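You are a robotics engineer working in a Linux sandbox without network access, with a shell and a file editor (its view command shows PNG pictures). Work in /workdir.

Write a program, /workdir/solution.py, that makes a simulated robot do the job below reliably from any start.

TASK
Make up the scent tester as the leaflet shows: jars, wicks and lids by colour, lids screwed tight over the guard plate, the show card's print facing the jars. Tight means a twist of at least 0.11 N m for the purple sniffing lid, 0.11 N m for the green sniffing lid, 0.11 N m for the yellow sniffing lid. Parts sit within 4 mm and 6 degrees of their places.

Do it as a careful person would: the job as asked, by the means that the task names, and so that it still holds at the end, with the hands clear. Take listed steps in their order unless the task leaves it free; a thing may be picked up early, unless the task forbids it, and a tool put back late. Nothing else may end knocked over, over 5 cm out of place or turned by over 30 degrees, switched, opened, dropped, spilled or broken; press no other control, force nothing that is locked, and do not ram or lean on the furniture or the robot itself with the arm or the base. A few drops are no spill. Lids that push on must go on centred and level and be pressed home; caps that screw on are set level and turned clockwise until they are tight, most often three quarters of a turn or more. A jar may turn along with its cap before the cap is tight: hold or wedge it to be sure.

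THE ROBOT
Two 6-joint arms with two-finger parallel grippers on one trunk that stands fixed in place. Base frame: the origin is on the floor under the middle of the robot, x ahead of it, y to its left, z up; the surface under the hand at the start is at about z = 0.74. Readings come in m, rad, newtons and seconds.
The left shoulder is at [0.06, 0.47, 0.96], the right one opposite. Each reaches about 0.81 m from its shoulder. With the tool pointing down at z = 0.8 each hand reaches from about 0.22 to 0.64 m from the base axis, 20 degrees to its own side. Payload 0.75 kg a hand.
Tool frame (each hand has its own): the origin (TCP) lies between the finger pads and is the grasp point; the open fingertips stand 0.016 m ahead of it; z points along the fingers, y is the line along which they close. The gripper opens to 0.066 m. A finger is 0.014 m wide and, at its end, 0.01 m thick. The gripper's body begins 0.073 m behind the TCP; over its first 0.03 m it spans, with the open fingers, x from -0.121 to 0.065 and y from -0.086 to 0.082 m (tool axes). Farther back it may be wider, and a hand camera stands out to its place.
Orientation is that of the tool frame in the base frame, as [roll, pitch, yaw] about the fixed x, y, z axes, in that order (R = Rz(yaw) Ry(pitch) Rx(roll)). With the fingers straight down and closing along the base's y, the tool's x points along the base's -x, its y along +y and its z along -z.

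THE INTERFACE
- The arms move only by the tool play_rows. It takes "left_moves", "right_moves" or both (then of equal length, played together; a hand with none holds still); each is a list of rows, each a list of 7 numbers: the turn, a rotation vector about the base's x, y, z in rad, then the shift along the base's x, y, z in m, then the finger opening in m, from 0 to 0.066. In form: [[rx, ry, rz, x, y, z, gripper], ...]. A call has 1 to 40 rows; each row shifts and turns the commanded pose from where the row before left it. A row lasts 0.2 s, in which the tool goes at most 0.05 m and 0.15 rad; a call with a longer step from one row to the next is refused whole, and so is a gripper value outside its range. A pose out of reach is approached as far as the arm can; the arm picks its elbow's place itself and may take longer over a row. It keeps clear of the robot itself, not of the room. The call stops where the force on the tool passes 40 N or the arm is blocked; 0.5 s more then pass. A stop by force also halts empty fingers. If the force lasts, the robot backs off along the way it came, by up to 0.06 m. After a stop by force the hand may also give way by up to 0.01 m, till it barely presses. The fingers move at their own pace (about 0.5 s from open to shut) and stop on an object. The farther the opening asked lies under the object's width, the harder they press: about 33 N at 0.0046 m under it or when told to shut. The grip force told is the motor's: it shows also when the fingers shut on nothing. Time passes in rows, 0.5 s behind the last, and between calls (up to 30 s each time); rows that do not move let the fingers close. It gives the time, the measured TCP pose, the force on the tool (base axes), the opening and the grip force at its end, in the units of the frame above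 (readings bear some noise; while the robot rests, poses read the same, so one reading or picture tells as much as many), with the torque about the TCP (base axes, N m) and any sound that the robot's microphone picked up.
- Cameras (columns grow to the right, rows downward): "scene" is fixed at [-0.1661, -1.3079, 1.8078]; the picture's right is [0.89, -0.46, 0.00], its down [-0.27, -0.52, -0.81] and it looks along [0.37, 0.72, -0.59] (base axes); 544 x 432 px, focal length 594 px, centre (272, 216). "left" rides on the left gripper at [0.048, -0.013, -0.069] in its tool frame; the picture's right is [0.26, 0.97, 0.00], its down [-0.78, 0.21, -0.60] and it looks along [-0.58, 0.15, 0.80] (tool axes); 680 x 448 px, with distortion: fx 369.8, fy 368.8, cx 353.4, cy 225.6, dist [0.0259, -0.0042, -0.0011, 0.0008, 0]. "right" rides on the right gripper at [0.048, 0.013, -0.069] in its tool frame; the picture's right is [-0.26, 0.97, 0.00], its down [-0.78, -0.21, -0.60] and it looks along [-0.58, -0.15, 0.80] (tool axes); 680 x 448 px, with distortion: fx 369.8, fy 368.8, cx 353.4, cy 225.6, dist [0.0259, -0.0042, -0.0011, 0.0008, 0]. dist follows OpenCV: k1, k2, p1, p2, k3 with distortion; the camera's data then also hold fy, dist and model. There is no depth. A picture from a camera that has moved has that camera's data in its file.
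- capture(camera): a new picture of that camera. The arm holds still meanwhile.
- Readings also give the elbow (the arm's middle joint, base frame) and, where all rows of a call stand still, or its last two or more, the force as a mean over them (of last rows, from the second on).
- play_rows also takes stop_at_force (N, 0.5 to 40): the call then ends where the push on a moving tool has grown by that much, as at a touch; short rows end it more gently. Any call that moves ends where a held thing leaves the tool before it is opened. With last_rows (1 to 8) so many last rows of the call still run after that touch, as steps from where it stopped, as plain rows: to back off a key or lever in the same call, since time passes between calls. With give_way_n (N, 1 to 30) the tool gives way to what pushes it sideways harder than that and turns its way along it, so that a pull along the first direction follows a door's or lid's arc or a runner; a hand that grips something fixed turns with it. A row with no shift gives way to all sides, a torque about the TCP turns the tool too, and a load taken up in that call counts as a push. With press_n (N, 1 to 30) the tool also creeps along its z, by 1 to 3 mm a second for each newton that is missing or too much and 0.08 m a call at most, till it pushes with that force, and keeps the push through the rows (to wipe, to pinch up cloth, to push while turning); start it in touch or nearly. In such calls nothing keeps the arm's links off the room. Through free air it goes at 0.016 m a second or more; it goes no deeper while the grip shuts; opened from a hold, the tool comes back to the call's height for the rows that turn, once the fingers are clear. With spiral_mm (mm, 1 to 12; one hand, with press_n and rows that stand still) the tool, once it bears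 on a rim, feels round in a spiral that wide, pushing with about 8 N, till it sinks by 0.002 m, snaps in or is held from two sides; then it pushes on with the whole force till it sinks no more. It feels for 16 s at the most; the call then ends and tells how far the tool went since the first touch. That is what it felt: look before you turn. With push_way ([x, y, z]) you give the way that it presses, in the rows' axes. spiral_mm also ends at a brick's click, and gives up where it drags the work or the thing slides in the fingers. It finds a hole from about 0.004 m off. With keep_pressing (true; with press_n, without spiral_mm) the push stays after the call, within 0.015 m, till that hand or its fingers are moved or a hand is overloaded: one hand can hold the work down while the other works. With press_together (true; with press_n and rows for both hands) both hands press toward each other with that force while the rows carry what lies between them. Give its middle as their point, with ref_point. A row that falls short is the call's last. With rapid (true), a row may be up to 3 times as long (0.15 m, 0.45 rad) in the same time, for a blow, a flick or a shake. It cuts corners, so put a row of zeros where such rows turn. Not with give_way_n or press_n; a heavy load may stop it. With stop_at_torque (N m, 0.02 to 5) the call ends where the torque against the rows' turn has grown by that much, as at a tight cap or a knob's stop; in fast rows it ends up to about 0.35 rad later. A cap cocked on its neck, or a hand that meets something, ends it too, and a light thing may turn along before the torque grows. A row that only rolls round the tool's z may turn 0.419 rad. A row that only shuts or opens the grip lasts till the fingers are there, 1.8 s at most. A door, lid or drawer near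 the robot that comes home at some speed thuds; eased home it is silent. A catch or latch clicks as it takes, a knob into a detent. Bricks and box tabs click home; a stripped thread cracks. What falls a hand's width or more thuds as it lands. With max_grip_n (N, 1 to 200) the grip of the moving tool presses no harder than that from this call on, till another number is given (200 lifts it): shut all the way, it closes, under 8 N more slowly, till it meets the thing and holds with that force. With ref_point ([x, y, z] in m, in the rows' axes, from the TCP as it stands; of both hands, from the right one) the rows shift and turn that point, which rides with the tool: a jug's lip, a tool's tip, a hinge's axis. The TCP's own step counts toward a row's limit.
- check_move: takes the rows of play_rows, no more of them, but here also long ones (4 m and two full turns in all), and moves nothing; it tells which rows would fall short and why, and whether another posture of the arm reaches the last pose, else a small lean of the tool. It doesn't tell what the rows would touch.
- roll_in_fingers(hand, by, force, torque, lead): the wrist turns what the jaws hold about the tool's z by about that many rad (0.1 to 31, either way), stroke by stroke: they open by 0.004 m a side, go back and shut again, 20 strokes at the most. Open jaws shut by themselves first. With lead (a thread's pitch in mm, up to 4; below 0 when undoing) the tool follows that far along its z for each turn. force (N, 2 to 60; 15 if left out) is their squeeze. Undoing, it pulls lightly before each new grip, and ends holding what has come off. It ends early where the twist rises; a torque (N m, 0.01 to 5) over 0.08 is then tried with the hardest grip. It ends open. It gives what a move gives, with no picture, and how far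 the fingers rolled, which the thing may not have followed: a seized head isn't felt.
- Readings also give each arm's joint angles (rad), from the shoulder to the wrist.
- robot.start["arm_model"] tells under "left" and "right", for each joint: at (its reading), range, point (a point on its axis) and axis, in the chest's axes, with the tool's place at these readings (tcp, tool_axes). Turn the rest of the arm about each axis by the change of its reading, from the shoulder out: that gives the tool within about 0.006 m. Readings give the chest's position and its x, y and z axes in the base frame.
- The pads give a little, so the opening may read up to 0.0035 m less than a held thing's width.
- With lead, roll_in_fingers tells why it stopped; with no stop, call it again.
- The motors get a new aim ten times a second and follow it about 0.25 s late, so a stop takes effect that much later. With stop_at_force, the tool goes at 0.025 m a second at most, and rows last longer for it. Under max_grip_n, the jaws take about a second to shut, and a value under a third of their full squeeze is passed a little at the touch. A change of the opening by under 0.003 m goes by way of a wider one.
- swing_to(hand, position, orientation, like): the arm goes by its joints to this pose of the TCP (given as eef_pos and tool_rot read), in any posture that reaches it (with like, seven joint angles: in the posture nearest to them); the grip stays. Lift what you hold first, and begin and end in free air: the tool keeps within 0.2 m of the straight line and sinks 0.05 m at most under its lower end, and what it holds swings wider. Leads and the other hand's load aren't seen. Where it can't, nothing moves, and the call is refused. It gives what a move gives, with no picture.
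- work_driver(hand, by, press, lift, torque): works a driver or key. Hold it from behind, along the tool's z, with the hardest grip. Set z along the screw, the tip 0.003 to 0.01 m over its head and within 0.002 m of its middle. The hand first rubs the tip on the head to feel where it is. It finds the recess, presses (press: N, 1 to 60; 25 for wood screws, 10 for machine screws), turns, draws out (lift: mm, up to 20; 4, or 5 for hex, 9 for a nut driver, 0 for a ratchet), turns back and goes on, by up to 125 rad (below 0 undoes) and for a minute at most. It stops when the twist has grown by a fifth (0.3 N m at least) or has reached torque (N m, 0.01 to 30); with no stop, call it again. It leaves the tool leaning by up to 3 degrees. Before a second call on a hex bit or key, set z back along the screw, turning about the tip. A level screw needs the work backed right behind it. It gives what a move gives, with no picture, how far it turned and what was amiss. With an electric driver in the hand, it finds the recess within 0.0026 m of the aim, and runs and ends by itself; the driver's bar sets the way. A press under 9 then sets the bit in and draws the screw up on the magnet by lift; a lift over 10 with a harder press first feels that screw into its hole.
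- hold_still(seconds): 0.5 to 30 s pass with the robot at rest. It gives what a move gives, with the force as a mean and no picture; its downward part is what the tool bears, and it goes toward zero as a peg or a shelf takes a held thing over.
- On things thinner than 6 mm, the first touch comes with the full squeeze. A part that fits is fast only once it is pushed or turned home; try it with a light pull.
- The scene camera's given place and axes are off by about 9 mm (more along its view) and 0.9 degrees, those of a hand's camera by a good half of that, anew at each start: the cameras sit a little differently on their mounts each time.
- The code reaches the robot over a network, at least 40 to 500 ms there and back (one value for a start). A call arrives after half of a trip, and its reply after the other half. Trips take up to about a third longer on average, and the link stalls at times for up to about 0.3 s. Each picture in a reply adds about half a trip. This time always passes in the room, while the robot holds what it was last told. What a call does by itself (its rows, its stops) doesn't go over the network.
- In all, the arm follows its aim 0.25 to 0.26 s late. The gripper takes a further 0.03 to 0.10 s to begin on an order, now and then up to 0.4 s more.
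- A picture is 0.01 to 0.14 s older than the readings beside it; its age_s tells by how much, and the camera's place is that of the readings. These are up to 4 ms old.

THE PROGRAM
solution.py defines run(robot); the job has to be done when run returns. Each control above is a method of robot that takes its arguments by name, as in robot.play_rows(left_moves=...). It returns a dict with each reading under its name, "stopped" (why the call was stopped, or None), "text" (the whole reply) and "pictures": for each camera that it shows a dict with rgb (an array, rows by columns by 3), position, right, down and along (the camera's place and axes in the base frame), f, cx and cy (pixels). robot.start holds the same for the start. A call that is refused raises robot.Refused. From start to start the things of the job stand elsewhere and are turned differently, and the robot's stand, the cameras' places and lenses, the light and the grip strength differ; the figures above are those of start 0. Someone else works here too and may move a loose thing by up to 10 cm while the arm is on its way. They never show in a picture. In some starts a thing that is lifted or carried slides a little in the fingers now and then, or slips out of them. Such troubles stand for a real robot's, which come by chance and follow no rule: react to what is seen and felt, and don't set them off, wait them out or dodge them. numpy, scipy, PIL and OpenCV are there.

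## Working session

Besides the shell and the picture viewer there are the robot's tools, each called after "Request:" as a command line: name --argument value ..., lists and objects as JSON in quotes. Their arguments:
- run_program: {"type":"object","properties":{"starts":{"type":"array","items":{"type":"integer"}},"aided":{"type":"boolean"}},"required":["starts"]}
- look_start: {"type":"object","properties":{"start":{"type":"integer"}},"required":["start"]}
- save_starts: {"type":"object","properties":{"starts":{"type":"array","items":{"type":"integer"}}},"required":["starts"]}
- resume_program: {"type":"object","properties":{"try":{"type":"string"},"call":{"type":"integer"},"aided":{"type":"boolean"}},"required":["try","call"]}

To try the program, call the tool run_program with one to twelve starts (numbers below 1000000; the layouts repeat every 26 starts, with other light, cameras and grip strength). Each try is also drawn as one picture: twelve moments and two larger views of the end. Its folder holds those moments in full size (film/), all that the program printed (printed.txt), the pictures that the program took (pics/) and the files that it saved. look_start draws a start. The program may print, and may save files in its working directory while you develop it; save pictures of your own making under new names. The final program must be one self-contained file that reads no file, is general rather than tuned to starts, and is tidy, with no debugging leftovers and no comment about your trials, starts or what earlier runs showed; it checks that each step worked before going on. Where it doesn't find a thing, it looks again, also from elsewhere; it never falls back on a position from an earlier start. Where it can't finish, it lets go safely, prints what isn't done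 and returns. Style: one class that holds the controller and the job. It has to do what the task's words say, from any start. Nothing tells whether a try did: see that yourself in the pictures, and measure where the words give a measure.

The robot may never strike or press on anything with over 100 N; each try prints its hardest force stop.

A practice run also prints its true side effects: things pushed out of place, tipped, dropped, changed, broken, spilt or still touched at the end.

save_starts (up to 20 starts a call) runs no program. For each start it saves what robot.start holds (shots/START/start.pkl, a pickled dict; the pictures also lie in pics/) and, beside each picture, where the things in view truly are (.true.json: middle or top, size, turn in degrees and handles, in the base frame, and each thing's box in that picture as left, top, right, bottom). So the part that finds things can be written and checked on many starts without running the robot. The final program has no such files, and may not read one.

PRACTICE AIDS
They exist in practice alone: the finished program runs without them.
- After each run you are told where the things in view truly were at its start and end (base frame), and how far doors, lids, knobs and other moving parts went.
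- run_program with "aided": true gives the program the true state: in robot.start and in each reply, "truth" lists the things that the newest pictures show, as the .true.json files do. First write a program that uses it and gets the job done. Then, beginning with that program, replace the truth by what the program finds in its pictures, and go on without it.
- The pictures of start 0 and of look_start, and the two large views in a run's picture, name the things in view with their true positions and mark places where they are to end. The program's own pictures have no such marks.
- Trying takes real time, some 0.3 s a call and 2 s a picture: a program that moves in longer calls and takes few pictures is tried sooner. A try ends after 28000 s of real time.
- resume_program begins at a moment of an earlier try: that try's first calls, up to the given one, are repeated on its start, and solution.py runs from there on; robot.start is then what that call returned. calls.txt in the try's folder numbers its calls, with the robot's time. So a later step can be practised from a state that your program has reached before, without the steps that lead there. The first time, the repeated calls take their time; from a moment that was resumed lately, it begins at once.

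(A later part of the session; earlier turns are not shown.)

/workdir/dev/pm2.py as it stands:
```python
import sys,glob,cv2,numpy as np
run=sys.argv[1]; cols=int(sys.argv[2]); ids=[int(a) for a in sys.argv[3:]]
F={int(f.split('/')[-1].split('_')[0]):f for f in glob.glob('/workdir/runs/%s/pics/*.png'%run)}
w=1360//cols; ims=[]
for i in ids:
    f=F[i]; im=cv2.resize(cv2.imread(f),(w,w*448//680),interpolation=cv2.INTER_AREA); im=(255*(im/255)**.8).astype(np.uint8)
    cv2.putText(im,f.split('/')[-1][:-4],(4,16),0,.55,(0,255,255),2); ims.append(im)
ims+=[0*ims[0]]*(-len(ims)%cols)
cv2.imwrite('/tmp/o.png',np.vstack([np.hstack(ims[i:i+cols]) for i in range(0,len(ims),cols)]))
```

Request:
run_program --starts '[700008,700009,700010,700011,700012,700013,700014,700015,700016,700017,700018,700019]'

```text
start 700008: the program ran to its end; ended at 1153 s after 583 calls; force stops 0; side effects: none; picture: runs/059_start700008/film.png
truly, at the start (base frame, m): tester base middle [0.403, -0.053, 0.754], turned 63.0 degrees; purple scent jar middle [0.602, 0.156, 0.77], turned -66.0 degrees; purple scent wick middle [0.64, 0.237, 0.762], turned -32.0 degrees; green scent jar middle [0.389, 0.142, 0.77], turned 106.0 degrees; green scent wick middle [0.444, 0.292, 0.762], turned 72.0 degrees; yellow scent jar middle [0.517, 0.108, 0.77], turned -162.0 degrees; yellow scent wick middle [0.489, 0.271, 0.762], turned 40.0 degrees; guard plate middle [0.604, 0.001, 0.747], turned 79.0 degrees; teal show card middle [0.59, -0.225, 0.801], turned -91.0 degrees; purple sniffing lid middle [0.467, -0.315, 0.748], turned -156.0 degrees; green sniffing lid middle [0.51, -0.23, 0.748], turned 122.0 degrees; yellow sniffing lid middle [0.433, -0.233, 0.748], turned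 -62.0 degrees; card holder middle [0.591, -0.225, 0.752], turned -91.0 degrees
truly, at the end (base frame, m): tester base middle [0.402, -0.051, 0.754], turned 63.0 degrees; purple scent jar middle [0.382, -0.115, 0.782], turned -28.0 degrees; guard plate middle [0.412, -0.055, 0.792], turned 63.0 degrees; teal show card middle [0.348, -0.024, 0.807], turned 63.0 degrees; purple sniffing lid middle [0.382, -0.115, 0.809], turned -151.0 degrees; green sniffing lid middle [0.412, -0.055, 0.809], turned -174.0 degrees; yellow sniffing lid middle [0.441, 0.003, 0.809], turned -44.0 degrees; small left-foot grey bear slipper middle [0.387, 0.461, 0.773], turned -88.0 degrees; small right-foot purple rabbit slipper middle [0.388, 0.558, 0.768], turned 85.0 degrees; deep shelf board middle [0.396, -0.638, 0.753], turned -90.0 degrees; purple size ticket middle [0.541, 0.455, 0.767], turned -90.0 degrees; grey size ticket middle [0.577, 0.455, 0.767], turned -90.0 degrees; ticket holder middle [0.595, 0.455, 0.75], turned -90.0 degrees; shallow shelf board middle [0.531, -0.638, 0.753], turned -90.0 degrees; pink size ticket middle [0.613, 0.455, 0.767], turned -90.0 degrees
Hitch: the yellow lid won't go into its place.
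Hitch: the card has moved.
The scent tester is made up.

start 700009: the program ran to its end; ended at 1177 s after 576 calls; force stops 0; side effects: none; picture: runs/059_start700009/film.png
truly, at the start (base frame, m): tester base middle [0.447, -0.051, 0.754], turned -71.0 degrees; purple scent jar middle [0.591, 0.053, 0.77], turned -100.0 degrees; purple scent wick middle [0.629, 0.174, 0.762], turned 122.0 degrees; green scent jar middle [0.376, 0.132, 0.77], turned -18.0 degrees; green scent wick middle [0.699, 0.133, 0.762], turned -96.0 degrees; yellow scent jar middle [0.495, 0.163, 0.77], turned 152.0 degrees; yellow scent wick middle [0.485, 0.1, 0.762], turned 166.0 degrees; guard plate middle [0.592, -0.087, 0.747], turned -96.0 degrees; teal show card middle [0.572, -0.312, 0.801], turned -98.0 degrees; purple sniffing lid middle [0.436, -0.282, 0.748], turned -138.0 degrees; green sniffing lid middle [0.488, -0.208, 0.748], turned -163.0 degrees; yellow sniffing lid middle [0.353, -0.281, 0.748], turned -44.0 degrees; small left-foot grey bear slipper middle [0.387, 0.411, 0.773], turned -88.0 degrees; purple size ticket middle [0.541, 0.405, 0.767], turned -90.0 degrees; card holder middle [0.573, -0.312, 0.752], turned -98.0 degrees
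truly, at the end (base frame, m): tester base middle [0.447, -0.051, 0.754], turned -71.0 degrees; purple scent jar middle [0.416, 0.008, 0.782], turned -162.0 degrees; green scent jar middle [0.438, -0.054, 0.782], turned 18.0 degrees; yellow scent jar middle [0.46, -0.116, 0.782], turned 18.0 degrees; guard plate middle [0.438, -0.053, 0.792], turned -71.0 degrees; teal show card middle [0.499, -0.032, 0.807], turned -71.0 degrees; purple sniffing lid middle [0.416, 0.008, 0.809], turned -101.0 degrees; green sniffing lid middle [0.438, -0.054, 0.809], turned -130.0 degrees; yellow sniffing lid middle [0.46, -0.116, 0.809], turned -28.0 degrees; small left-foot grey bear slipper middle [0.387, 0.411, 0.773], turned -88.0 degrees; small right-foot purple rabbit slipper middle [0.387, 0.508, 0.768], turned 85.0 degrees; purple size ticket middle [0.541, 0.405, 0.767], turned -90.0 degrees; deep shelf board middle [0.397, -0.688, 0.753], turned -90.0 degrees; grey size ticket middle [0.577, 0.405, 0.767], turned -90.0 degrees; card holder middle [0.57, -0.312, 0.752], turned -99.0 degrees; ticket holder middle [0.595, 0.405, 0.75], turned -90.0 degrees
Hitch: the yellow wick won't go into its place.
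The scent tester is made up.

start 700010: the program ran to its end; ended at 1181 s after 584 calls; force stops 0; side effects: none; picture: runs/059_start700010/film.png
truly, at the start (base frame, m): tester base middle [0.48, -0.02, 0.754], turned -90.0 degrees; purple scent jar middle [0.622, 0.124, 0.77], turned -18.0 degrees; purple scent wick middle [0.565, 0.198, 0.762], turned -21.0 degrees; green scent jar middle [0.372, 0.12, 0.77], turned -150.0 degrees; green scent wick middle [0.546, 0.25, 0.762], turned -68.0 degrees; yellow scent jar middle [0.504, 0.166, 0.77], turned 167.0 degrees; yellow scent wick middle [0.392, 0.206, 0.762], turned -21.0 degrees; guard plate middle [0.615, -0.016, 0.747], turned -80.0 degrees; teal show card middle [0.588, -0.24, 0.801], turned -78.0 degrees; purple sniffing lid middle [0.459, -0.261, 0.748], turned 29.0 degrees; green sniffing lid middle [0.464, -0.175, 0.748], turned 110.0 degrees; yellow sniffing lid middle [0.381, -0.253, 0.748], turned 148.0 degrees; long carton tray middle [0.387, 0.8, 0.753], turned -90.0 degrees; small right-foot purple rabbit slipper middle [0.388, 0.558, 0.768], turned 85.0 degrees; small left-foot grey bear slipper middle [0.387, 0.461, 0.773], turned -88.0 degrees; card holder middle [0.589, -0.24, 0.752], turned -78.0 degrees
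truly, at the end (base frame, m): tester base middle [0.479, -0.019, 0.754], turned -90.0 degrees; purple scent jar middle [0.469, 0.047, 0.782], turned -1.0 degrees; green scent jar middle [0.469, -0.019, 0.782], turned 90.0 degrees; yellow scent jar middle [0.47, -0.085, 0.782], turned 89.0 degrees; guard plate middle [0.469, -0.02, 0.792], turned -90.0 degrees; teal show card middle [0.537, -0.018, 0.807], turned -90.0 degrees; purple sniffing lid middle [0.469, 0.047, 0.809], turned 126.0 degrees; green sniffing lid middle [0.469, -0.019, 0.809], turned 108.0 degrees; yellow sniffing lid middle [0.47, -0.085, 0.809], turned 173.0 degrees; small left-foot grey bear slipper middle [0.387, 0.461, 0.773], turned -88.0 degrees; small right-foot purple rabbit slipper middle [0.388, 0.558, 0.768], turned 85.0 degrees; deep shelf board middle [0.396, -0.638, 0.753], turned -90.0 degrees; purple size ticket middle [0.541, 0.455, 0.767], turned -90.0 degrees; grey size ticket middle [0.577, 0.455, 0.767], turned -90.0 degrees; ticket holder middle [0.595, 0.455, 0.75], turned -90.0 degrees; pink size ticket middle [0.613, 0.455, 0.767], turned -90.0 degrees
Hitch: the yellow jar isn't where it was.
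The scent tester is made up.

start 700011: the program ran to its end; ended at 1107 s after 585 calls; force stops 0; side effects: none; picture: runs/059_start700011/film.png
truly, at the start (base frame, m): tester base middle [0.467, -0.014, 0.754], turned -88.0 degrees; purple scent jar middle [0.631, 0.146, 0.77], turned 120.0 degrees; purple scent wick middle [0.437, 0.153, 0.762], turned 35.0 degrees; green scent jar middle [0.337, 0.133, 0.77], turned 35.0 degrees; green scent wick middle [0.496, 0.266, 0.762], turned -87.0 degrees; yellow scent jar middle [0.535, 0.154, 0.77], turned -55.0 degrees; yellow scent wick middle [0.45, 0.233, 0.762], turned -43.0 degrees; guard plate middle [0.617, -0.017, 0.747], turned -82.0 degrees; teal show card middle [0.564, -0.302, 0.801], turned -99.0 degrees; purple sniffing lid middle [0.47, -0.242, 0.748], turned -44.0 degrees; green sniffing lid middle [0.468, -0.166, 0.748], turned 23.0 degrees; yellow sniffing lid middle [0.382, -0.224, 0.748], turned 41.0 degrees; small left-foot grey bear slipper middle [0.387, 0.461, 0.773], turned -88.0 degrees; grey size ticket middle [0.577, 0.455, 0.767], turned -90.0 degrees; pink size ticket middle [0.613, 0.455, 0.767], turned -90.0 degrees; small right-foot purple rabbit slipper middle [0.388, 0.558, 0.768], turned 85.0 degrees
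truly, at the end (base frame, m): tester base middle [0.467, -0.014, 0.754], turned -88.0 degrees; purple scent jar middle [0.455, 0.051, 0.782], turned 91.0 degrees; green scent jar middle [0.457, -0.015, 0.782], turned 92.0 degrees; yellow scent jar middle [0.46, -0.08, 0.782], turned -89.0 degrees; guard plate middle [0.458, -0.014, 0.792], turned -88.0 degrees; teal show card middle [0.525, -0.012, 0.807], turned -88.0 degrees; purple sniffing lid middle [0.455, 0.051, 0.809], turned 53.0 degrees; green sniffing lid middle [0.457, -0.015, 0.809], turned 34.0 degrees; yellow sniffing lid middle [0.46, -0.08, 0.809], turned 71.0 degrees; small left-foot grey bear slipper middle [0.387, 0.461, 0.773], turned -88.0 degrees; small right-foot purple rabbit slipper middle [0.388, 0.558, 0.768], turned 85.0 degrees; deep shelf board middle [0.396, -0.638, 0.753], turned -90.0 degrees; purple size ticket middle [0.541, 0.455, 0.767], turned -90.0 degrees; grey size ticket middle [0.577, 0.455, 0.767], turned -90.0 degrees; card holder middle [0.563, -0.302, 0.752], turned -98.0 degrees; shallow shelf board middle [0.531, -0.638, 0.753], turned -90.0 degrees
The scent tester is made up.

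start 700012: the program ran to its end; ended at 1112 s after 555 calls; force stops 0; side effects: none; picture: runs/059_start700012/film.png
truly, at the start (base frame, m): tester base middle [0.481, -0.157, 0.754], turned 86.0 degrees; purple scent jar middle [0.542, 0.008, 0.77], turned 94.0 degrees; purple scent wick middle [0.405, 0.083, 0.762], turned 64.0 degrees; green scent jar middle [0.407, 0.018, 0.77], turned 136.0 degrees; green scent wick middle [0.637, 0.149, 0.762], turned -100.0 degrees; yellow scent jar middle [0.56, 0.09, 0.77], turned -76.0 degrees; yellow scent wick middle [0.531, 0.183, 0.762], turned 17.0 degrees; guard plate middle [0.63, -0.087, 0.747], turned -82.0 degrees; teal show card middle [0.64, -0.344, 0.801], turned -77.0 degrees; purple sniffing lid middle [0.411, -0.356, 0.748], turned 24.0 degrees; green sniffing lid middle [0.525, -0.342, 0.748], turned 32.0 degrees; yellow sniffing lid middle [0.361, -0.254, 0.748], turned -24.0 degrees; card holder middle [0.641, -0.343, 0.752], turned -77.0 degrees; small left-foot grey bear slipper middle [0.387, 0.361, 0.773], turned -88.0 degrees
truly, at the end (base frame, m): tester base middle [0.481, -0.157, 0.754], turned 86.0 degrees; yellow scent jar middle [0.495, -0.092, 0.782], turned -5.0 degrees; guard plate middle [0.491, -0.157, 0.792], turned -94.0 degrees; teal show card middle [0.42, -0.152, 0.807], turned 86.0 degrees; purple sniffing lid middle [0.486, -0.224, 0.809], turned 6.0 degrees; green sniffing lid middle [0.491, -0.158, 0.809], turned 106.0 degrees; yellow sniffing lid middle [0.495, -0.092, 0.809], turned 48.0 degrees; deep shelf board middle [0.396, -0.738, 0.753], turned -90.0 degrees
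Hitch: the purple jar isn't where it was.
The scent tester is made up.

start 700013: the program ran to its end; ended at 1107 s after 517 calls; force stops 0; side effects: none; picture: runs/059_start700013/film.png
truly, at the start (base frame, m): tester base middle [0.389, 0.073, 0.754], turned -91.0 degrees; purple scent jar middle [0.614, 0.212, 0.77], turned -110.0 degrees; purple scent wick middle [0.632, 0.295, 0.762], turned 73.0 degrees; green scent jar middle [0.421, 0.279, 0.77], turned -178.0 degrees; green scent wick middle [0.723, 0.284, 0.762], turned 109.0 degrees; yellow scent jar middle [0.507, 0.206, 0.77], turned -130.0 degrees; yellow scent wick middle [0.477, 0.325, 0.762], turned -105.0 degrees; guard plate middle [0.604, 0.071, 0.747], turned 108.0 degrees; teal show card middle [0.577, -0.214, 0.801], turned -92.0 degrees; purple sniffing lid middle [0.483, -0.206, 0.748], turned 108.0 degrees; green sniffing lid middle [0.511, -0.045, 0.748], turned 82.0 degrees; yellow sniffing lid middle [0.391, -0.178, 0.748], turned -103.0 degrees; small left-foot grey bear slipper middle [0.387, 0.511, 0.773], turned -88.0 degrees; purple size ticket middle [0.541, 0.505, 0.767], turned -90.0 degrees; grey size ticket middle [0.577, 0.505, 0.767], turned -90.0 degrees; card holder middle [0.578, -0.214, 0.752], turned -92.0 degrees
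truly, at the end (base frame, m): tester base middle [0.389, 0.073, 0.754], turned -91.0 degrees; purple scent jar middle [0.381, 0.139, 0.782], turned 178.0 degrees; green scent jar middle [0.379, 0.073, 0.782], turned 87.0 degrees; yellow scent jar middle [0.378, 0.007, 0.782], turned 177.0 degrees; guard plate middle [0.379, 0.072, 0.792], turned 88.0 degrees; teal show card middle [0.449, 0.071, 0.807], turned -91.0 degrees; purple sniffing lid middle [0.381, 0.139, 0.809], turned -158.0 degrees; green sniffing lid middle [0.379, 0.073, 0.809], turned 102.0 degrees; yellow sniffing lid middle [0.378, 0.007, 0.809], turned -76.0 degrees; small left-foot grey bear slipper middle [0.387, 0.511, 0.773], turned -88.0 degrees; deep shelf board middle [0.396, -0.588, 0.753], turned -90.0 degrees; small right-foot purple rabbit slipper middle [0.388, 0.608, 0.768], turned 85.0 degrees; purple size ticket middle [0.541, 0.505, 0.767], turned -90.0 degrees; shallow shelf board middle [0.531, -0.588, 0.753], turned -90.0 degrees; grey size ticket middle [0.577, 0.505, 0.767], turned -90.0 degrees
Hitch: the yellow jar isn't where it was.
The scent tester is made up.

start 700014: the program ran to its end; ended at 1074 s after 604 calls; force stops 0; side effects: none; picture: runs/059_start700014/film.png
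truly, at the start (base frame, m): tester base middle [0.451, -0.074, 0.754], turned 161.0 degrees; purple scent jar middle [0.564, 0.121, 0.77], turned 5.0 degrees; purple scent wick middle [0.412, 0.167, 0.762], turned -110.0 degrees; green scent jar middle [0.384, 0.076, 0.77], turned -167.0 degrees; green scent wick middle [0.664, 0.231, 0.762], turned -155.0 degrees; yellow scent jar middle [0.491, 0.133, 0.77], turned 127.0 degrees; yellow scent wick middle [0.417, 0.257, 0.762], turned -122.0 degrees; guard plate middle [0.61, -0.07, 0.747], turned -88.0 degrees; teal show card middle [0.576, -0.358, 0.801], turned -92.0 degrees; purple sniffing lid middle [0.456, -0.346, 0.748], turned 133.0 degrees; green sniffing lid middle [0.46, -0.234, 0.748], turned 92.0 degrees; yellow sniffing lid middle [0.393, -0.256, 0.748], turned -70.0 degrees; card holder middle [0.577, -0.358, 0.752], turned -92.0 degrees; small left-foot grey bear slipper middle [0.387, 0.411, 0.773], turned -88.0 degrees; tester leaflet middle [0.778, -0.082, 0.873], turned -97.0 degrees
truly, at the end (base frame, m): tester base middle [0.451, -0.073, 0.754], turned 161.0 degrees; purple scent jar middle [0.517, -0.086, 0.782], turned -19.0 degrees; green scent jar middle [0.454, -0.064, 0.782], turned 70.0 degrees; yellow scent jar middle [0.392, -0.043, 0.782], turned 160.0 degrees; guard plate middle [0.453, -0.065, 0.792], turned 161.0 degrees; teal show card middle [0.432, -0.128, 0.807], turned 161.0 degrees; purple sniffing lid middle [0.517, -0.086, 0.809], turned 160.0 degrees; green sniffing lid middle [0.454, -0.064, 0.809], turned 104.0 degrees; yellow sniffing lid middle [0.392, -0.043, 0.809], turned -33.0 degrees; small left-foot grey bear slipper middle [0.387, 0.411, 0.773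], turned -88.0 degrees; small right-foot purple rabbit slipper middle [0.388, 0.508, 0.768], turned 85.0 degrees; purple size ticket middle [0.541, 0.405, 0.767], turned -90.0 degrees; deep shelf board middle [0.396, -0.688, 0.753], turned -90.0 degrees; grey size ticket middle [0.577, 0.405, 0.767], turned -90.0 degrees; card holder middle [0.576, -0.358, 0.752], turned -92.0 degrees; ticket holder middle [0.595, 0.405, 0.75], turned -90.0 degrees
The scent tester is made up.

start 700015: the program ran to its end; ended at 1139 s after 629 calls; force stops 0; side effects: none; picture: runs/059_start700015/film.png
truly, at the start (base frame, m): tester base middle [0.454, -0.048, 0.754], turned 3.0 degrees; purple scent jar middle [0.722, 0.148, 0.77], turned 27.0 degrees; purple scent wick middle [0.387, 0.225, 0.762], turned 100.0 degrees; green scent jar middle [0.473, 0.075, 0.77], turned 125.0 degrees; green scent wick middle [0.642, 0.192, 0.762], turned -117.0 degrees; yellow scent jar middle [0.446, 0.164, 0.77], turned -8.0 degrees; yellow scent wick middle [0.532, 0.177, 0.762], turned 78.0 degrees; guard plate middle [0.617, -0.012, 0.747], turned -87.0 degrees; teal show card middle [0.618, -0.23, 0.801], turned -88.0 degrees; purple sniffing lid middle [0.387, -0.295, 0.748], turned -1.0 degrees; green sniffing lid middle [0.511, -0.241, 0.748], turned 50.0 degrees; yellow sniffing lid middle [0.355, -0.224, 0.748], turned 14.0 degrees
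truly, at the end (base frame, m): tester base middle [0.454, -0.049, 0.754], turned 3.0 degrees; purple scent jar middle [0.388, -0.062, 0.782], turned 1.0 degrees; green scent jar middle [0.454, -0.059, 0.782], turned 92.0 degrees; yellow scent jar middle [0.52, -0.056, 0.782], turned -179.0 degrees; guard plate middle [0.453, -0.058, 0.792], turned 3.0 degrees; teal show card middle [0.452, 0.007, 0.807], turned 3.0 degrees; green sniffing lid middle [0.454, -0.059, 0.809], turned 22.0 degrees; yellow sniffing lid middle [0.52, -0.056, 0.809], turned 109.0 degrees; small left-foot grey bear slipper middle [0.387, 0.461, 0.773], turned -88.0 degrees; small right-foot purple rabbit slipper middle [0.388, 0.558, 0.768], turned 85.0 degrees; deep shelf board middle [0.396, -0.638, 0.753], turned -90.0 degrees; purple size ticket middle [0.541, 0.455, 0.767], turned -90.0 degrees; grey size ticket middle [0.577, 0.455, 0.767], turned -90.0 degrees; shallow shelf board middle [0.531, -0.638, 0.753], turned -90.0 degrees; ticket holder middle [0.595, 0.455, 0.75], turned -90.0 degrees; pink size ticket middle [0.613, 0.455, 0.767], turned -90.0 degrees
The scent tester is made up.

start 700016: the program ran to its end; ended at 1184 s after 601 calls; force stops 0; side effects: none; picture: runs/059_start700016/film.png
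truly, at the start (base frame, m): tester base middle [0.481, -0.079, 0.754], turned 100.0 degrees; purple scent jar middle [0.631, 0.156, 0.77], turned 178.0 degrees; purple scent wick middle [0.467, 0.122, 0.762], turned 71.0 degrees; green scent jar middle [0.346, 0.032, 0.77], turned -136.0 degrees; green scent wick middle [0.475, 0.204, 0.762], turned 144.0 degrees; yellow scent jar middle [0.562, 0.065, 0.77], turned 179.0 degrees; yellow scent wick middle [0.523, 0.121, 0.762], turned -166.0 degrees; guard plate middle [0.626, -0.099, 0.747], turned -84.0 degrees; teal show card middle [0.584, -0.332, 0.801], turned -75.0 degrees; purple sniffing lid middle [0.382, -0.382, 0.748], turned -105.0 degrees; green sniffing lid middle [0.489, -0.279, 0.748], turned -32.0 degrees; yellow sniffing lid middle [0.346, -0.278, 0.748], turned -98.0 degrees; card holder middle [0.585, -0.332, 0.752], turned -75.0 degrees; small left-foot grey bear slipper middle [0.387, 0.411, 0.773], turned -88.0 degrees; purple size ticket middle [0.541, 0.405, 0.767], turned -90.0 degrees; grey size ticket middle [0.577, 0.405, 0.767], turned -90.0 degrees
truly, at the end (base frame, m): tester base middle [0.481, -0.079, 0.754], turned 100.0 degrees; yellow scent jar middle [0.48, -0.013, 0.782], turned 98.0 degrees; guard plate middle [0.491, -0.076, 0.792], turned -81.0 degrees; teal show card middle [0.425, -0.09, 0.807], turned 100.0 degrees; purple sniffing lid middle [0.503, -0.143, 0.809], turned -62.0 degrees; green sniffing lid middle [0.491, -0.077, 0.809], turned 66.0 degrees; yellow sniffing lid middle [0.48, -0.013, 0.809], turned 23.0 degrees; small left-foot grey bear slipper middle [0.387, 0.411, 0.773], turned -88.0 degrees; small right-foot purple rabbit slipper middle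 [0.388, 0.508, 0.768], turned 85.0 degrees; purple size ticket middle [0.541, 0.405, 0.767], turned -90.0 degrees; deep shelf board middle [0.396, -0.688, 0.753], turned -90.0 degrees; grey size ticket middle [0.577, 0.405, 0.767], turned -90.0 degrees; card holder middle [0.584, -0.332, 0.752], turned -75.0 degrees; ticket holder middle [0.595, 0.405, 0.75], turned -90.0 degrees; pink size ticket middle [0.613, 0.405, 0.767], turned -90.0 degrees
The scent tester is made up.

start 700017: the program ran to its end; ended at 1103 s after 588 calls; force stops 0; side effects: none; picture: runs/059_start700017/film.png
truly, at the start (base frame, m): tester base middle [0.403, -0.055, 0.754], turned 85.0 degrees; purple scent jar middle [0.527, -0.086, 0.77], turned 107.0 degrees; purple scent wick middle [0.482, 0.132, 0.762], turned 71.0 degrees; green scent jar middle [0.35, 0.166, 0.77], turned -114.0 degrees; green scent wick middle [0.694, 0.2, 0.762], turned 42.0 degrees; yellow scent jar middle [0.544, 0.135, 0.77], turned -115.0 degrees; yellow scent wick middle [0.423, 0.127, 0.762], turned -140.0 degrees; guard plate middle [0.608, -0.054, 0.747], turned -92.0 degrees; teal show card middle [0.599, -0.295, 0.801], turned -90.0 degrees; purple sniffing lid middle [0.509, -0.336, 0.748], turned -150.0 degrees; green sniffing lid middle [0.527, -0.237, 0.748], turned -1.0 degrees; yellow sniffing lid middle [0.428, -0.261, 0.748], turned -17.0 degrees; small left-foot grey bear slipper middle [0.387, 0.411, 0.773], turned -88.0 degrees; card holder middle [0.6, -0.295, 0.752], turned -90.0 degrees
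truly, at the end (base frame, m): tester base middle [0.403, -0.055, 0.754], turned 85.0 degrees; purple scent jar middle [0.407, -0.121, 0.782], turned 174.0 degrees; guard plate middle [0.413, -0.056, 0.792], turned 85.0 degrees; teal show card middle [0.345, -0.049, 0.807], turned 85.0 degrees; purple sniffing lid middle [0.407, -0.121, 0.809], turned 129.0 degrees; green sniffing lid middle [0.413, -0.056, 0.809], turned 59.0 degrees; yellow sniffing lid middle [0.419, 0.01, 0.809], turned 13.0 degrees; small left-foot grey bear slipper middle [0.387, 0.411, 0.773], turned -88.0 degrees; small right-foot purple rabbit slipper middle [0.388, 0.508, 0.768], turned 85.0 degrees; purple size ticket middle [0.541, 0.405, 0.767], turned -90.0 degrees; deep shelf board middle [0.396, -0.688, 0.753], turned -90.0 degrees; grey size ticket middle [0.577, 0.405, 0.767], turned -90.0 degrees; ticket holder middle [0.595, 0.405, 0.75], turned -90.0 degrees; pink size ticket middle [0.613, 0.405, 0.767], turned -90.0 degrees
Hitch: the right arm was stopped: stopped in row 9 (right hand): the held thing left the tool; the commanded pose is now the measured one.
The scent tester is made up.

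start 700018: the program ran to its end; ended at 1208 s after 556 calls; force stops 0; side effects: none; picture: runs/059_start700018/film.png
truly, at the start (base frame, m): tester base middle [0.471, -0.078, 0.754], turned -93.0 degrees; purple scent jar middle [0.567, 0.153, 0.77], turned -77.0 degrees; purple scent wick middle [0.456, 0.196, 0.762], turned -168.0 degrees; green scent jar middle [0.478, 0.084, 0.77], turned 45.0 degrees; green scent wick middle [0.594, 0.043, 0.762], turned 175.0 degrees; yellow scent jar middle [0.56, 0.091, 0.77], turned 173.0 degrees; yellow scent wick middle [0.363, 0.041, 0.762], turned -21.0 degrees; guard plate middle [0.616, -0.085, 0.747], turned 104.0 degrees; teal show card middle [0.582, -0.401, 0.801], turned -112.0 degrees; purple sniffing lid middle [0.42, -0.261, 0.748], turned -180.0 degrees; green sniffing lid middle [0.549, -0.235, 0.748], turned 8.0 degrees; yellow sniffing lid middle [0.345, -0.097, 0.748], turned -110.0 degrees; small left-foot grey bear slipper middle [0.387, 0.361, 0.773], turned -88.0 degrees; purple size ticket middle [0.541, 0.355, 0.767], turned -90.0 degrees; small right-foot purple rabbit slipper middle [0.387, 0.458, 0.768], turned 85.0 degrees
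truly, at the end (base frame, m): tester base middle [0.471, -0.078, 0.754], turned -93.0 degrees; purple scent jar middle [0.464, -0.011, 0.782], turned -94.0 degrees; green scent jar middle [0.461, -0.078, 0.782], turned -5.0 degrees; yellow scent jar middle [0.457, -0.143, 0.782], turned 85.0 degrees; guard plate middle [0.461, -0.077, 0.792], turned -94.0 degrees; teal show card middle [0.529, -0.081, 0.807], turned -93.0 degrees; purple sniffing lid middle [0.464, -0.011, 0.809], turned -85.0 degrees; green sniffing lid middle [0.461, -0.078, 0.809], turned 42.0 degrees; yellow sniffing lid middle [0.457, -0.143, 0.809], turned -112.0 degrees; small right-foot purple rabbit slipper middle [0.387, 0.458, 0.768], turned 85.0 degrees; small left-foot grey bear slipper middle [0.387, 0.361, 0.773], turned -88.0 degrees; purple size ticket middle [0.541, 0.355, 0.767], turned -90.0 degrees; long carton tray middle [0.387, 0.7, 0.753], turned -90.0 degrees; grey size ticket middle [0.577, 0.355, 0.767], turned -90.0 degrees; card holder middle [0.582, -0.401, 0.752], turned -112.0 degrees; deep shelf board middle [0.397, -0.738, 0.753], turned -90.0 degrees
The scent tester is made up.

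start 700019: the program ran to its end; ended at 1176 s after 598 calls; force stops 0; side effects: none; picture: runs/059_start700019/film.png
truly, at the start (base frame, m): tester base middle [0.479, 0.005, 0.754], turned -94.0 degrees; purple scent jar middle [0.592, 0.163, 0.77], turned -160.0 degrees; purple scent wick middle [0.508, 0.185, 0.762], turned 90.0 degrees; green scent jar middle [0.352, 0.063, 0.77], turned 149.0 degrees; green scent wick middle [0.651, 0.185, 0.762], turned 18.0 degrees; yellow scent jar middle [0.45, 0.184, 0.77], turned -121.0 degrees; yellow scent wick middle [0.45, 0.262, 0.762], turned 37.0 degrees; guard plate middle [0.614, -0.041, 0.747], turned -86.0 degrees; teal show card middle [0.591, -0.279, 0.801], turned -91.0 degrees; purple sniffing lid middle [0.456, -0.304, 0.748], turned 177.0 degrees; green sniffing lid middle [0.53, -0.141, 0.748], turned 94.0 degrees; yellow sniffing lid middle [0.444, -0.149, 0.748], turned -148.0 degrees; small left-foot grey bear slipper middle [0.387, 0.461, 0.773], turned -88.0 degrees; card holder middle [0.592, -0.279, 0.752], turned -91.0 degrees
truly, at the end (base frame, m): tester base middle [0.479, 0.005, 0.754], turned -94.0 degrees; purple scent jar middle [0.474, 0.072, 0.782], turned -94.0 degrees; green scent jar middle [0.469, 0.006, 0.782], turned 85.0 degrees; yellow scent jar middle [0.465, -0.06, 0.782], turned 84.0 degrees; guard plate middle [0.47, 0.006, 0.792], turned -94.0 degrees; teal show card middle [0.537, 0.001, 0.807], turned -94.0 degrees; purple sniffing lid middle [0.474, 0.072, 0.809], turned -62.0 degrees; green sniffing lid middle [0.469, 0.006, 0.809], turned 149.0 degrees; yellow sniffing lid middle [0.465, -0.06, 0.809], turned -134.0 degrees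; small right-foot purple rabbit slipper middle [0.388, 0.558, 0.768], turned 85.0 degrees; deep shelf board middle [0.396, -0.638, 0.753], turned -90.0 degrees; shallow shelf board middle [0.531, -0.638, 0.753], turned -90.0 degrees
Hitch: the left arm was stopped: stopped in row 7 (left hand): the held thing left the tool; the commanded pose is now the measured one.
The scent tester is made up.
```

Request:
run_program --starts '[700020,700021,700023]'

```text
start 700020: the program ran to its end; ended at 1000 s after 546 calls; force stops 0; side effects: none; picture: runs/060_start700020/film.png
truly, at the start (base frame, m): tester base middle [0.449, -0.147, 0.754], turned -5.0 degrees; purple scent jar middle [0.625, 0.083, 0.77], turned -9.0 degrees; purple scent wick middle [0.482, 0.172, 0.762], turned 57.0 degrees; green scent jar middle [0.391, 0.036, 0.77], turned 98.0 degrees; green scent wick middle [0.653, 0.138, 0.762], turned -49.0 degrees; yellow scent jar middle [0.469, -0.009, 0.77], turned -27.0 degrees; yellow scent wick middle [0.404, 0.11, 0.762], turned 60.0 degrees; guard plate middle [0.627, -0.069, 0.747], turned -82.0 degrees; teal show card middle [0.53, -0.394, 0.801], turned -111.0 degrees; purple sniffing lid middle [0.364, -0.439, 0.748], turned -15.0 degrees; green sniffing lid middle [0.429, -0.278, 0.748], turned -166.0 degrees; yellow sniffing lid middle [0.356, -0.293, 0.748], turned 85.0 degrees; card holder middle [0.531, -0.394, 0.752], turned -111.0 degrees; small left-foot grey bear slipper middle [0.387, 0.361, 0.773], turned -88.0 degrees; purple size ticket middle [0.541, 0.355, 0.767], turned -90.0 degrees; grey size ticket middle [0.577, 0.355, 0.767], turned -90.0 degrees
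truly, at the end (base frame, m): tester base middle [0.449, -0.147, 0.754], turned -5.0 degrees; purple scent jar middle [0.382, -0.151, 0.782], turned -96.0 degrees; guard plate middle [0.446, -0.156, 0.792], turned 175.0 degrees; teal show card middle [0.454, -0.089, 0.807], turned -5.0 degrees; purple sniffing lid middle [0.382, -0.151, 0.809], turned 10.0 degrees; green sniffing lid middle [0.448, -0.157, 0.809], turned -137.0 degrees; yellow sniffing lid middle [0.514, -0.163, 0.809], turned 99.0 degrees; purple size ticket middle [0.541, 0.355, 0.767], turned -90.0 degrees; card holder middle [0.529, -0.393, 0.752], turned -110.0 degrees; grey size ticket middle [0.577, 0.355, 0.767], turned -90.0 degrees; deep shelf board middle [0.396, -0.738, 0.753], turned -90.0 degrees; ticket holder middle [0.595, 0.355, 0.75], turned -90.0 degrees; pink size ticket middle [0.613, 0.355, 0.767], turned -90.0 degrees
The scent tester is made up.

start 700021: the program ran to its end; ended at 1060 s after 556 calls; force stops 0; side effects: none; picture: runs/060_start700021/film.png
truly, at the start (base frame, m): tester base middle [0.437, -0.039, 0.754], turned -94.0 degrees; purple scent jar middle [0.611, 0.264, 0.77], turned -41.0 degrees; green scent jar middle [0.452, 0.152, 0.77], turned -103.0 degrees; green scent wick middle [0.67, 0.174, 0.762], turned -167.0 degrees; yellow scent jar middle [0.597, 0.091, 0.77], turned -74.0 degrees; yellow scent wick middle [0.521, 0.124, 0.762], turned 14.0 degrees; guard plate middle [0.651, -0.054, 0.747], turned 70.0 degrees; teal show card middle [0.577, -0.261, 0.801], turned -85.0 degrees; purple sniffing lid middle [0.482, -0.312, 0.748], turned 154.0 degrees; green sniffing lid middle [0.466, -0.191, 0.748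], turned 66.0 degrees; yellow sniffing lid middle [0.39, -0.256, 0.748], turned 144.0 degrees; long carton tray middle [0.387, 0.8, 0.753], turned -90.0 degrees; small right-foot purple rabbit slipper middle [0.387, 0.558, 0.768], turned 85.0 degrees; card holder middle [0.579, -0.261, 0.752], turned -85.0 degrees; small left-foot grey bear slipper middle [0.387, 0.461, 0.773], turned -88.0 degrees; grey size ticket middle [0.577, 0.455, 0.767], turned -90.0 degrees
truly, at the end (base frame, m): tester base middle [0.437, -0.039, 0.754], turned -94.0 degrees; purple scent jar middle [0.432, 0.028, 0.782], turned -5.0 degrees; green scent jar middle [0.427, -0.038, 0.782], turned 174.0 degrees; yellow scent jar middle [0.422, -0.104, 0.782], turned -96.0 degrees; guard plate middle [0.427, -0.038, 0.792], turned 85.0 degrees; teal show card middle [0.495, -0.042, 0.807], turned -94.0 degrees; purple sniffing lid middle [0.432, 0.028, 0.809], turned -107.0 degrees; green sniffing lid middle [0.427, -0.038, 0.809], turned 82.0 degrees; yellow sniffing lid middle [0.422, -0.104, 0.809], turned 160.0 degrees; small left-foot grey bear slipper middle [0.387, 0.461, 0.773], turned -88.0 degrees; small right-foot purple rabbit slipper middle [0.387, 0.558, 0.768], turned 85.0 degrees; deep shelf board middle [0.396, -0.638, 0.753], turned -90.0 degrees; purple size ticket middle [0.541, 0.455, 0.767], turned -90.0 degrees; grey size ticket middle [0.577, 0.455, 0.767], turned -90.0 degrees; ticket holder middle [0.595, 0.455, 0.75], turned -90.0 degrees; pink size ticket middle [0.613, 0.455, 0.767], turned -90.0 degrees
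The scent tester is made up.

start 700023: the program ran to its end; ended at 753 s after 298 calls; force stops 0; side effects: none; picture: runs/060_start700023/film.png
truly, at the start (base frame, m): tester base middle [0.444, -0.094, 0.754], turned -43.0 degrees; purple scent jar middle [0.655, 0.038, 0.77], turned 160.0 degrees; purple scent wick middle [0.514, 0.126, 0.762], turned 74.0 degrees; green scent jar middle [0.432, 0.089, 0.77], turned -169.0 degrees; green scent wick middle [0.559, 0.191, 0.762], turned 178.0 degrees; yellow scent jar middle [0.589, 0.071, 0.77], turned -98.0 degrees; yellow scent wick middle [0.331, 0.159, 0.762], turned -91.0 degrees; guard plate middle [0.612, -0.127, 0.747], turned -97.0 degrees; teal show card middle [0.626, -0.344, 0.801], turned -75.0 degrees; purple sniffing lid middle [0.415, -0.297, 0.748], turned -76.0 degrees; green sniffing lid middle [0.512, -0.286, 0.748], turned -94.0 degrees; yellow sniffing lid middle [0.352, -0.28, 0.748], turned 108.0 degrees; small left-foot grey bear slipper middle [0.387, 0.361, 0.773], turned -88.0 degrees; grey size ticket middle [0.577, 0.355, 0.767], turned -90.0 degrees; small right-foot purple rabbit slipper middle [0.387, 0.458, 0.768], turned 85.0 degrees; pink size ticket middle [0.613, 0.355, 0.767], turned -90.0 degrees
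truly, at the end (base frame, m): tester base middle [0.444, -0.094, 0.754], turned -43.0 degrees; purple scent jar middle [0.389, -0.056, 0.782], turned 137.0 degrees; purple scent wick middle [0.514, 0.126, 0.762], turned 74.0 degrees; green scent jar middle [0.437, -0.101, 0.782], turned 137.0 degrees; green scent wick middle [0.559, 0.191, 0.762], turned 178.0 degrees; yellow scent jar middle [0.478, -0.139, 0.784], turned -133.0 degrees; yellow scent wick middle [0.331, 0.159, 0.762], turned -91.0 degrees; guard plate middle [0.612, -0.127, 0.747], turned -97.0 degrees; teal show card middle [0.626, -0.344, 0.801], turned -75.0 degrees; purple sniffing lid middle [0.415, -0.297, 0.748], turned -76.0 degrees; green sniffing lid middle [0.512, -0.286, 0.748], turned -94.0 degrees; yellow sniffing lid middle [0.352, -0.28, 0.748], turned 108.0 degrees; small right-foot purple rabbit slipper middle [0.387, 0.458, 0.768], turned 85.0 degrees; small left-foot grey bear slipper middle [0.387, 0.361, 0.773], turned -88.0 degrees; purple size ticket middle [0.541, 0.355, 0.767], turned -90.0 degrees; grey size ticket middle [0.577, 0.355, 0.767], turned -90.0 degrees
Hitch: the right arm was stopped: stopped in row 19 (right hand): the held thing left the tool; the commanded pose is now the measured one.
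Hitch: the yellow jar is nowhere to be seen.
Hitch: the yellow jar is nowhere to be seen.
Hitch: the yellow jar is nowhere to be seen.
Not done: yellow jar, purple wick, green wick, yellow wick, plate, purple lid, green lid, yellow lid, card.
```

```bash
cd /workdir/runs; for s in 700015 700017 700019; do echo $s; ls 059_start$s/pics/*.png | xargs -n1 basename | sed 's/.png//; s/_left/L/; s/_right/R/' | tr '\n' ' '; echo; grep -n -v -E "s (play_rows|capture)$" 059_start$s/calls.txt | head; done
```

```text
700015
000L 000R 000_scene 006L 009L 011L 014L 016L 019L 021L 024L 028R 031R 033R 036R 038R 041R 043R 046R 050L 053L 055L 058L 062R 064R 066R 069R 073L 075L 082L 085L 087L 097L 100L 102L 106L 109L 112L 121L 123L 127L 131L 134L 141L 145R 147R 151R 154R 156R 166R 169L 171L 178L 180L 182L 191L 193L 195L 200L 202L 205L 215L 217L 220L 224L 227L 234L 237R 240R 245R 247R 250R 262R 265L 270L 279L 283L 290L 294R 296R 304R 306R 312R 326R 328R 332R 338R 340R 343R 353R 355R 371R 385R 398R 408R 410R 412R 418R 420R 422R 432R 434R 452R 467R 484R 491R 495R 498R 502R 504R 510R 520R 522R 532R 544R 556R 567R 575R 586R 597R 605R 618R 625R 636R 638R 640R 648R 651R 652L 654R 660R 668R 669L 671R 672L 674R 675L 680L 
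1:1 1.4 s swing_to
2:2 2.2 s swing_to
700017
000L 000R 000_scene 006L 009L 012L 015L 018L 021L 023L 026L 030R 033R 036R 039R 041R 044R 046R 049R 053L 055L 057L 060L 064R 066R 068R 071R 074R 076R 080R 091L 093L 095L 098L 101R 103R 106R 108R 111R 114R 121R 125R 132R 135R 137R 142R 145R 148R 162R 165L 170L 174L 176L 179L 188L 190L 192L 196L 199L 202L 210L 212L 216L 223L 225L 228L 238L 240L 243L 247L 250L 252L 260L 262L 264L 268L 271L 274L 283L 287R 290R 297R 301R 308R 310R 312R 316R 319R 321R 329R 331R 334R 338R 341R 344R 354R 356R 374R 389R 401R 415R 417R 419R 423R 425R 427R 437R 439R 454R 472R 486R 497R 500R 503R 507R 509R 514R 524R 527L 540L 554L 566L 576L 586L 593L 596R 598R 603R 607R 608L 611R 612L 613R 619R 624R 625L 627R 628L 630R 631L 636L 
1:1 1.3 s swing_to
2:2 2.1 s swing_to
64:64 148.5 s swing_to
700019
000L 000R 000_scene 006L 009L 011L 014L 016L 019L 022L 025L 029R 032R 035R 037R 040R 042R 045R 047R 051L 054L 056L 059L 063R 065R 067R 070R 074L 077L 082L 085L 089L 099L 102L 104L 109L 111L 114L 123L 126L 129L 135L 138L 140L 149L 152L 154L 158L 160L 164L 178L 180L 182L 186L 189L 192L 200L 203L 206L 210L 212L 216L 224L 228R 230R 235R 238R 245R 248L 252L 257L 266L 268L 270L 272L 275R 277R 279R 282R 285L 287L 291L 294L 297L 307L 311R 313R 317R 319R 327R 340R 343L 360L 377L 390L 399L 402R 405R 409R 411R 417R 425R 428L 438L 447L 456L 468L 481L 493L 503L 516L 519R 521R 526R 528R 532R 542R 544R 560R 575R 590R 598R 600R 604R 608R 611R 613L 617R 618L 619R 626R 636R 637L 640R 641L 643R 644L 650L 
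1:1 1.5 s swing_to
2:2 2.4 s swing_to
224:224 428.1 s swing_to
```

```bash
cd /workdir/dev; R=../runs/060_start700023; ls $R/pics/*.png | xargs -n1 basename | sed 's/.png//; s/_left/L/; s/_right/R/' | tr '\n' ' '; echo; grep -n swing $R/calls.txt; sed -n 100,150p $R/calls.txt | tr '\n' ';'; cat $R/pics/130_*.json 2>/dev/null | head -c 600; grep -n -E "^(ON_TABLE|ANYHOW|RELEASED|NEAR|SEATED|IN_FINGERS|POCKET|BASE_TOP|JAR_|RIM|OTHER_EYE)" src/*.py
```

```text
000L 000R 000_scene 006L 009L 012L 015L 017L 020L 022L 025L 029R 032R 035R 038R 041R 043R 046R 049R 053L 055L 058L 060L 064R 066R 069R 071R 075L 077L 083L 086L 090L 099L 102L 105L 111L 113L 115L 124L 127L 130L 134L 137L 144L 148R 151R 157R 167L 169L 171L 173L 177R 179R 181R 183R 187L 189L 191L 193L 197R 199R 201R 203R 207L 209L 211L 213L 216R 219R 221R 223R 227L 229L 231L 233L 236R 238R 241R 243R 247L 249L 251L 253L 256R 258R 260R 263R 266L 268L 270L 273L 276R 278R 280R 282R 286L 288L 290L 292L 295R 297R 299R 301R 305L 307L 309L 311L 314R 316R 318R 320R 324L 326L 328L 330L 333R 335R 337R 339R 
1:1 1.7 s swing_to
2:2 2.8 s swing_to
131:131 310.1 s swing_to
100 240.8 s capture;101 249.6 s play_rows;102 250.0 s capture;103 252.3 s play_rows;104 253.8 s play_rows;105 254.2 s capture;106 256.2 s play_rows;107 257.7 s play_rows;108 259.6 s play_rows;109 260.0 s capture;110 271.1 s play_rows;111 271.5 s capture;112 273.3 s play_rows;113 275.5 s play_rows;114 276.8 s play_rows;115 278.3 s play_rows;116 280.8 s play_rows;117 282.3 s play_rows;118 282.7 s capture;119 287.6 s play_rows;120 292.0 s play_rows;121 292.4 s capture;122 294.8 s play_rows;123 296.3 s play_rows;124 296.6 s capture;125 298.6 s play_rows;126 300.1 s play_rows;127 301.6 s play_rows;128 303.4 s play_rows;129 304.0 s capture;130 309.0 s play_rows;131 310.1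 s swing_to;132 311.3 s play_rows;133 312.9 s play_rows;134 315.3 s play_rows;135 317.5 s play_rows;136 321.4 s play_rows;137 325.1 s play_rows;138 325.5 s capture;139 328.2 s play_rows;140 328.6 s capture;141 331.6 s play_rows;142 332.0 s capture;143 335.7 s play_rows;144 336.2 s capture;145 340.1 s play_rows;146 343.2 s play_rows;147 343.6 s capture;148 346.1 s play_rows;149 346.5 s capture;150 349.4 s play_rows;{"position": [0.5015, 0.0609, 0.8487], "right": [-0.0825, 0.9904, -0.1112], "down": [0.4579, 0.1368, 0.8785], "along": [0.8851, 0.0214, -0.4647], "f": 369.8, "cx": 353.4, "cy": 225.6, "fy": 368.8, "dist": [0.0259, -0.0042, -0.0011, 0.0008, 0], "model": "radial", "age_s": 0.041}src/b_shapes.py:6:POCKET_X = dict(zip(COLOURS, (-66, 0, 66)))
src/b_shapes.py:7:POCKET_Y, POCKET_FLOOR, BASE_TOP = -10, 11.7, 28
src/b_shapes.py:9:JAR_SHOULDER, JAR_TOP, JAR_BORE = 43, 60.8, 11.4
src/b_shapes.py:10:RIM = POCKET_FLOOR + JAR_TOP
src/c_pictures.py:15:ON_TABLE = np.array([0.002, 0.002, 0.3, 0.01, 0.01, 0.0003])
src/c_pictures.py:17:ANYHOW = np.array([0.3, 0.3, 0.3, 0.01, 0.01, 0.01])
src/c_pictures.py:18:NEAR = np.array([0.005, 0.005, 0.1, 0.004, 0.004, 0.001])
src/c_pictures.py:20:OTHER_EYE = np.array([0.01, 0.01, 0.02, 0.003, 0.003, 0.003])
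src/c_pictures.py:21:SEATED = np.array([0.01, 0.01, 0.02, 0.001, 0.001, 0.001])
src/c_pictures.py:22:RELEASED = np.array([0.08, 0.08, 0.08, 0.002, 0.002, 0.004])
src/c_pictures.py:24:IN_FINGERS = np.array([0.02, 0.1, 0.02, 0.003, 0.001, 0.003])
```

View /workdir/runs/060_start700023/film.png

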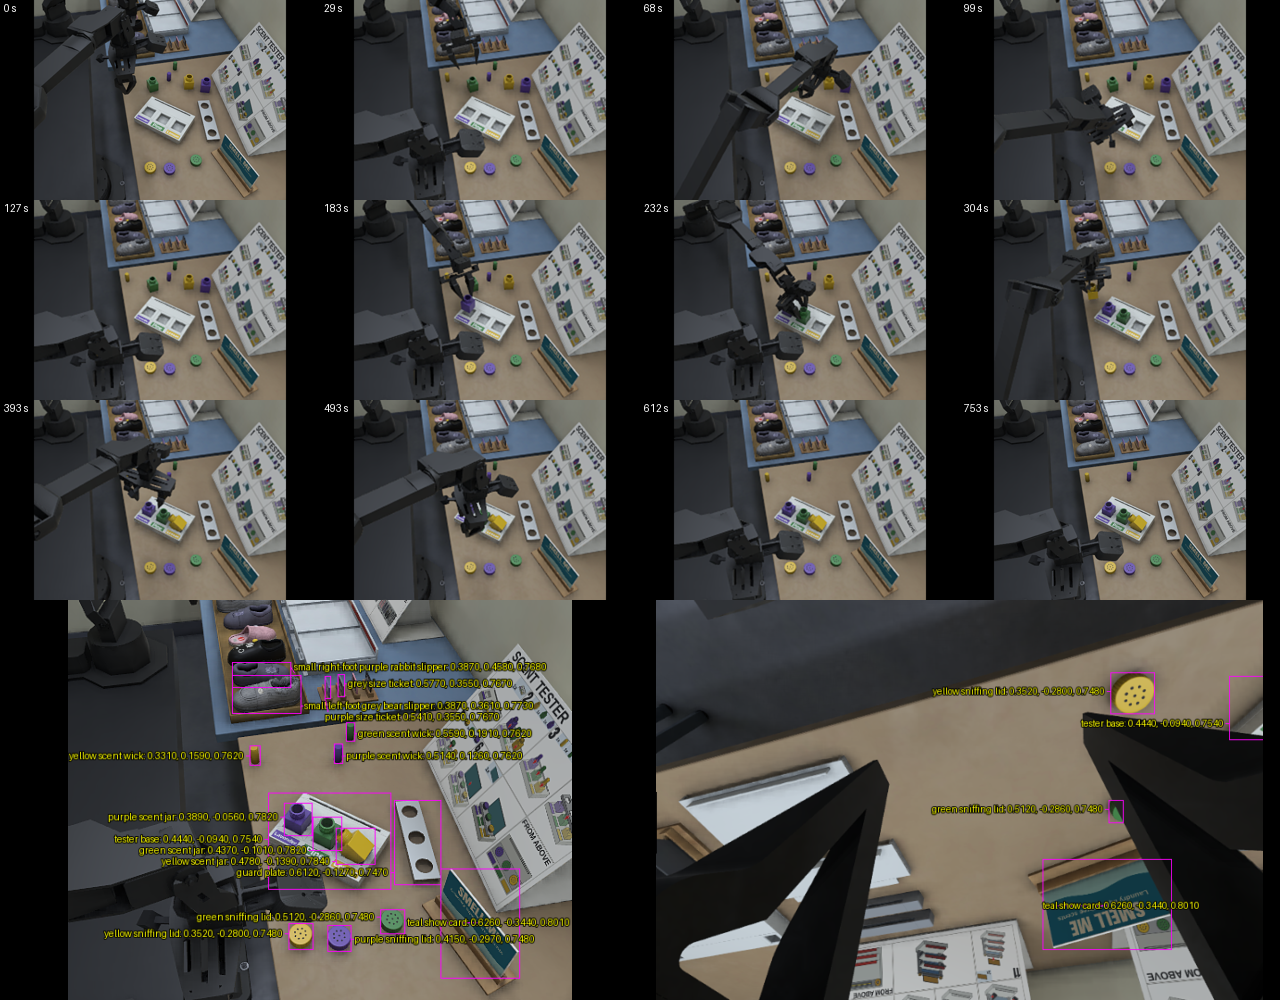

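```bash
cd /workdir/dev; python3 pm2.py 060_start700023 3 157 167 169 171 177 179 181 183 197; sed -n '/^def jar_shape/,/^def round_shape/p' src/b_shapes.py; sed -n '/^def base_shape/,/^def jar/p' src/b_shapes.py;  sed -n '/^def best_of/,/^$/p' src/*.py
```

```text
def jar_shape(colour):
    pieces = [block(20, 20, 0, JAR_SHOULDER, 1.6, 0.5), block(14.7, 14.7, JAR_SHOULDER, JAR_TOP, 14.7, 0.3)]
    bore = border(ring(JAR_BORE, JAR_BORE, JAR_TOP, JAR_BORE), "plain", False, piece=1)
    return shape(pieces, outline(pieces, colour) + bore, filling(pieces, colour), 4, 7)


def round_shape(colour, radius, height, bevel):
def base_shape():
    """A slab with the card's slot toward +y, three pockets, and a coloured label before each pocket."""
    rim = ring(99, 65, BASE_TOP)
    edges = border(rim, "pale", slopes=(-9, 0)) + border(ring(98.5, 64.5, BASE_TOP), "bright", slopes=(0.3, 9))
    edges += border(ring(82, 3.05, BASE_TOP, middle=(0, SLOT_Y)), "bright", False, (0.9, 9))
    edges += border(ring(81, 2, 26.4, middle=(0, SLOT_Y)), "bright", False, (-9, 0.3))
    fill = [probes("pale", 1.5, (-90, -33, 33, 90), (-35, 5, 45), [BASE_TOP]),
            probes("pale", -0.4, (-70, 0, 70), (-95, 95), [14]), probes("pale", -0.4, (-125, 125), (-40, 0, 40), [14])]
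    for colour, x in POCKET_X.items():
        middle = (x, POCKET_Y)
        edges += border(ring(27, 9, BASE_TOP, middle=(x, -53)), colour)
        edges += border(ring(22.5, 22.5, BASE_TOP, middle=middle), "bright", False, (1.2, 9))
        edges += border(ring(20.6, 20.6, 25.8, middle=middle), "bright", False, (0.05, 0.6))
        edges += border(ring(20.6, 20.6, 25.8, middle=middle), "bright", False, (-9, -0.25))
        edges += border(ring(20.6, 20.6, POCKET_FLOOR, middle=middle), "bright", True, (-2, -0.25))
        fill.append(probes(colour, 1.0, (x - 21, x - 7, x + 7, x + 21), (-57, -49), [BASE_TOP]))
    return shape([block(99, 65, 0, BASE_TOP)], edges, fill)


def jar_shape(colour):
def best_of(fits):
    return max(fits, key=lambda fit: fit.met * fit.share, default=None)
```

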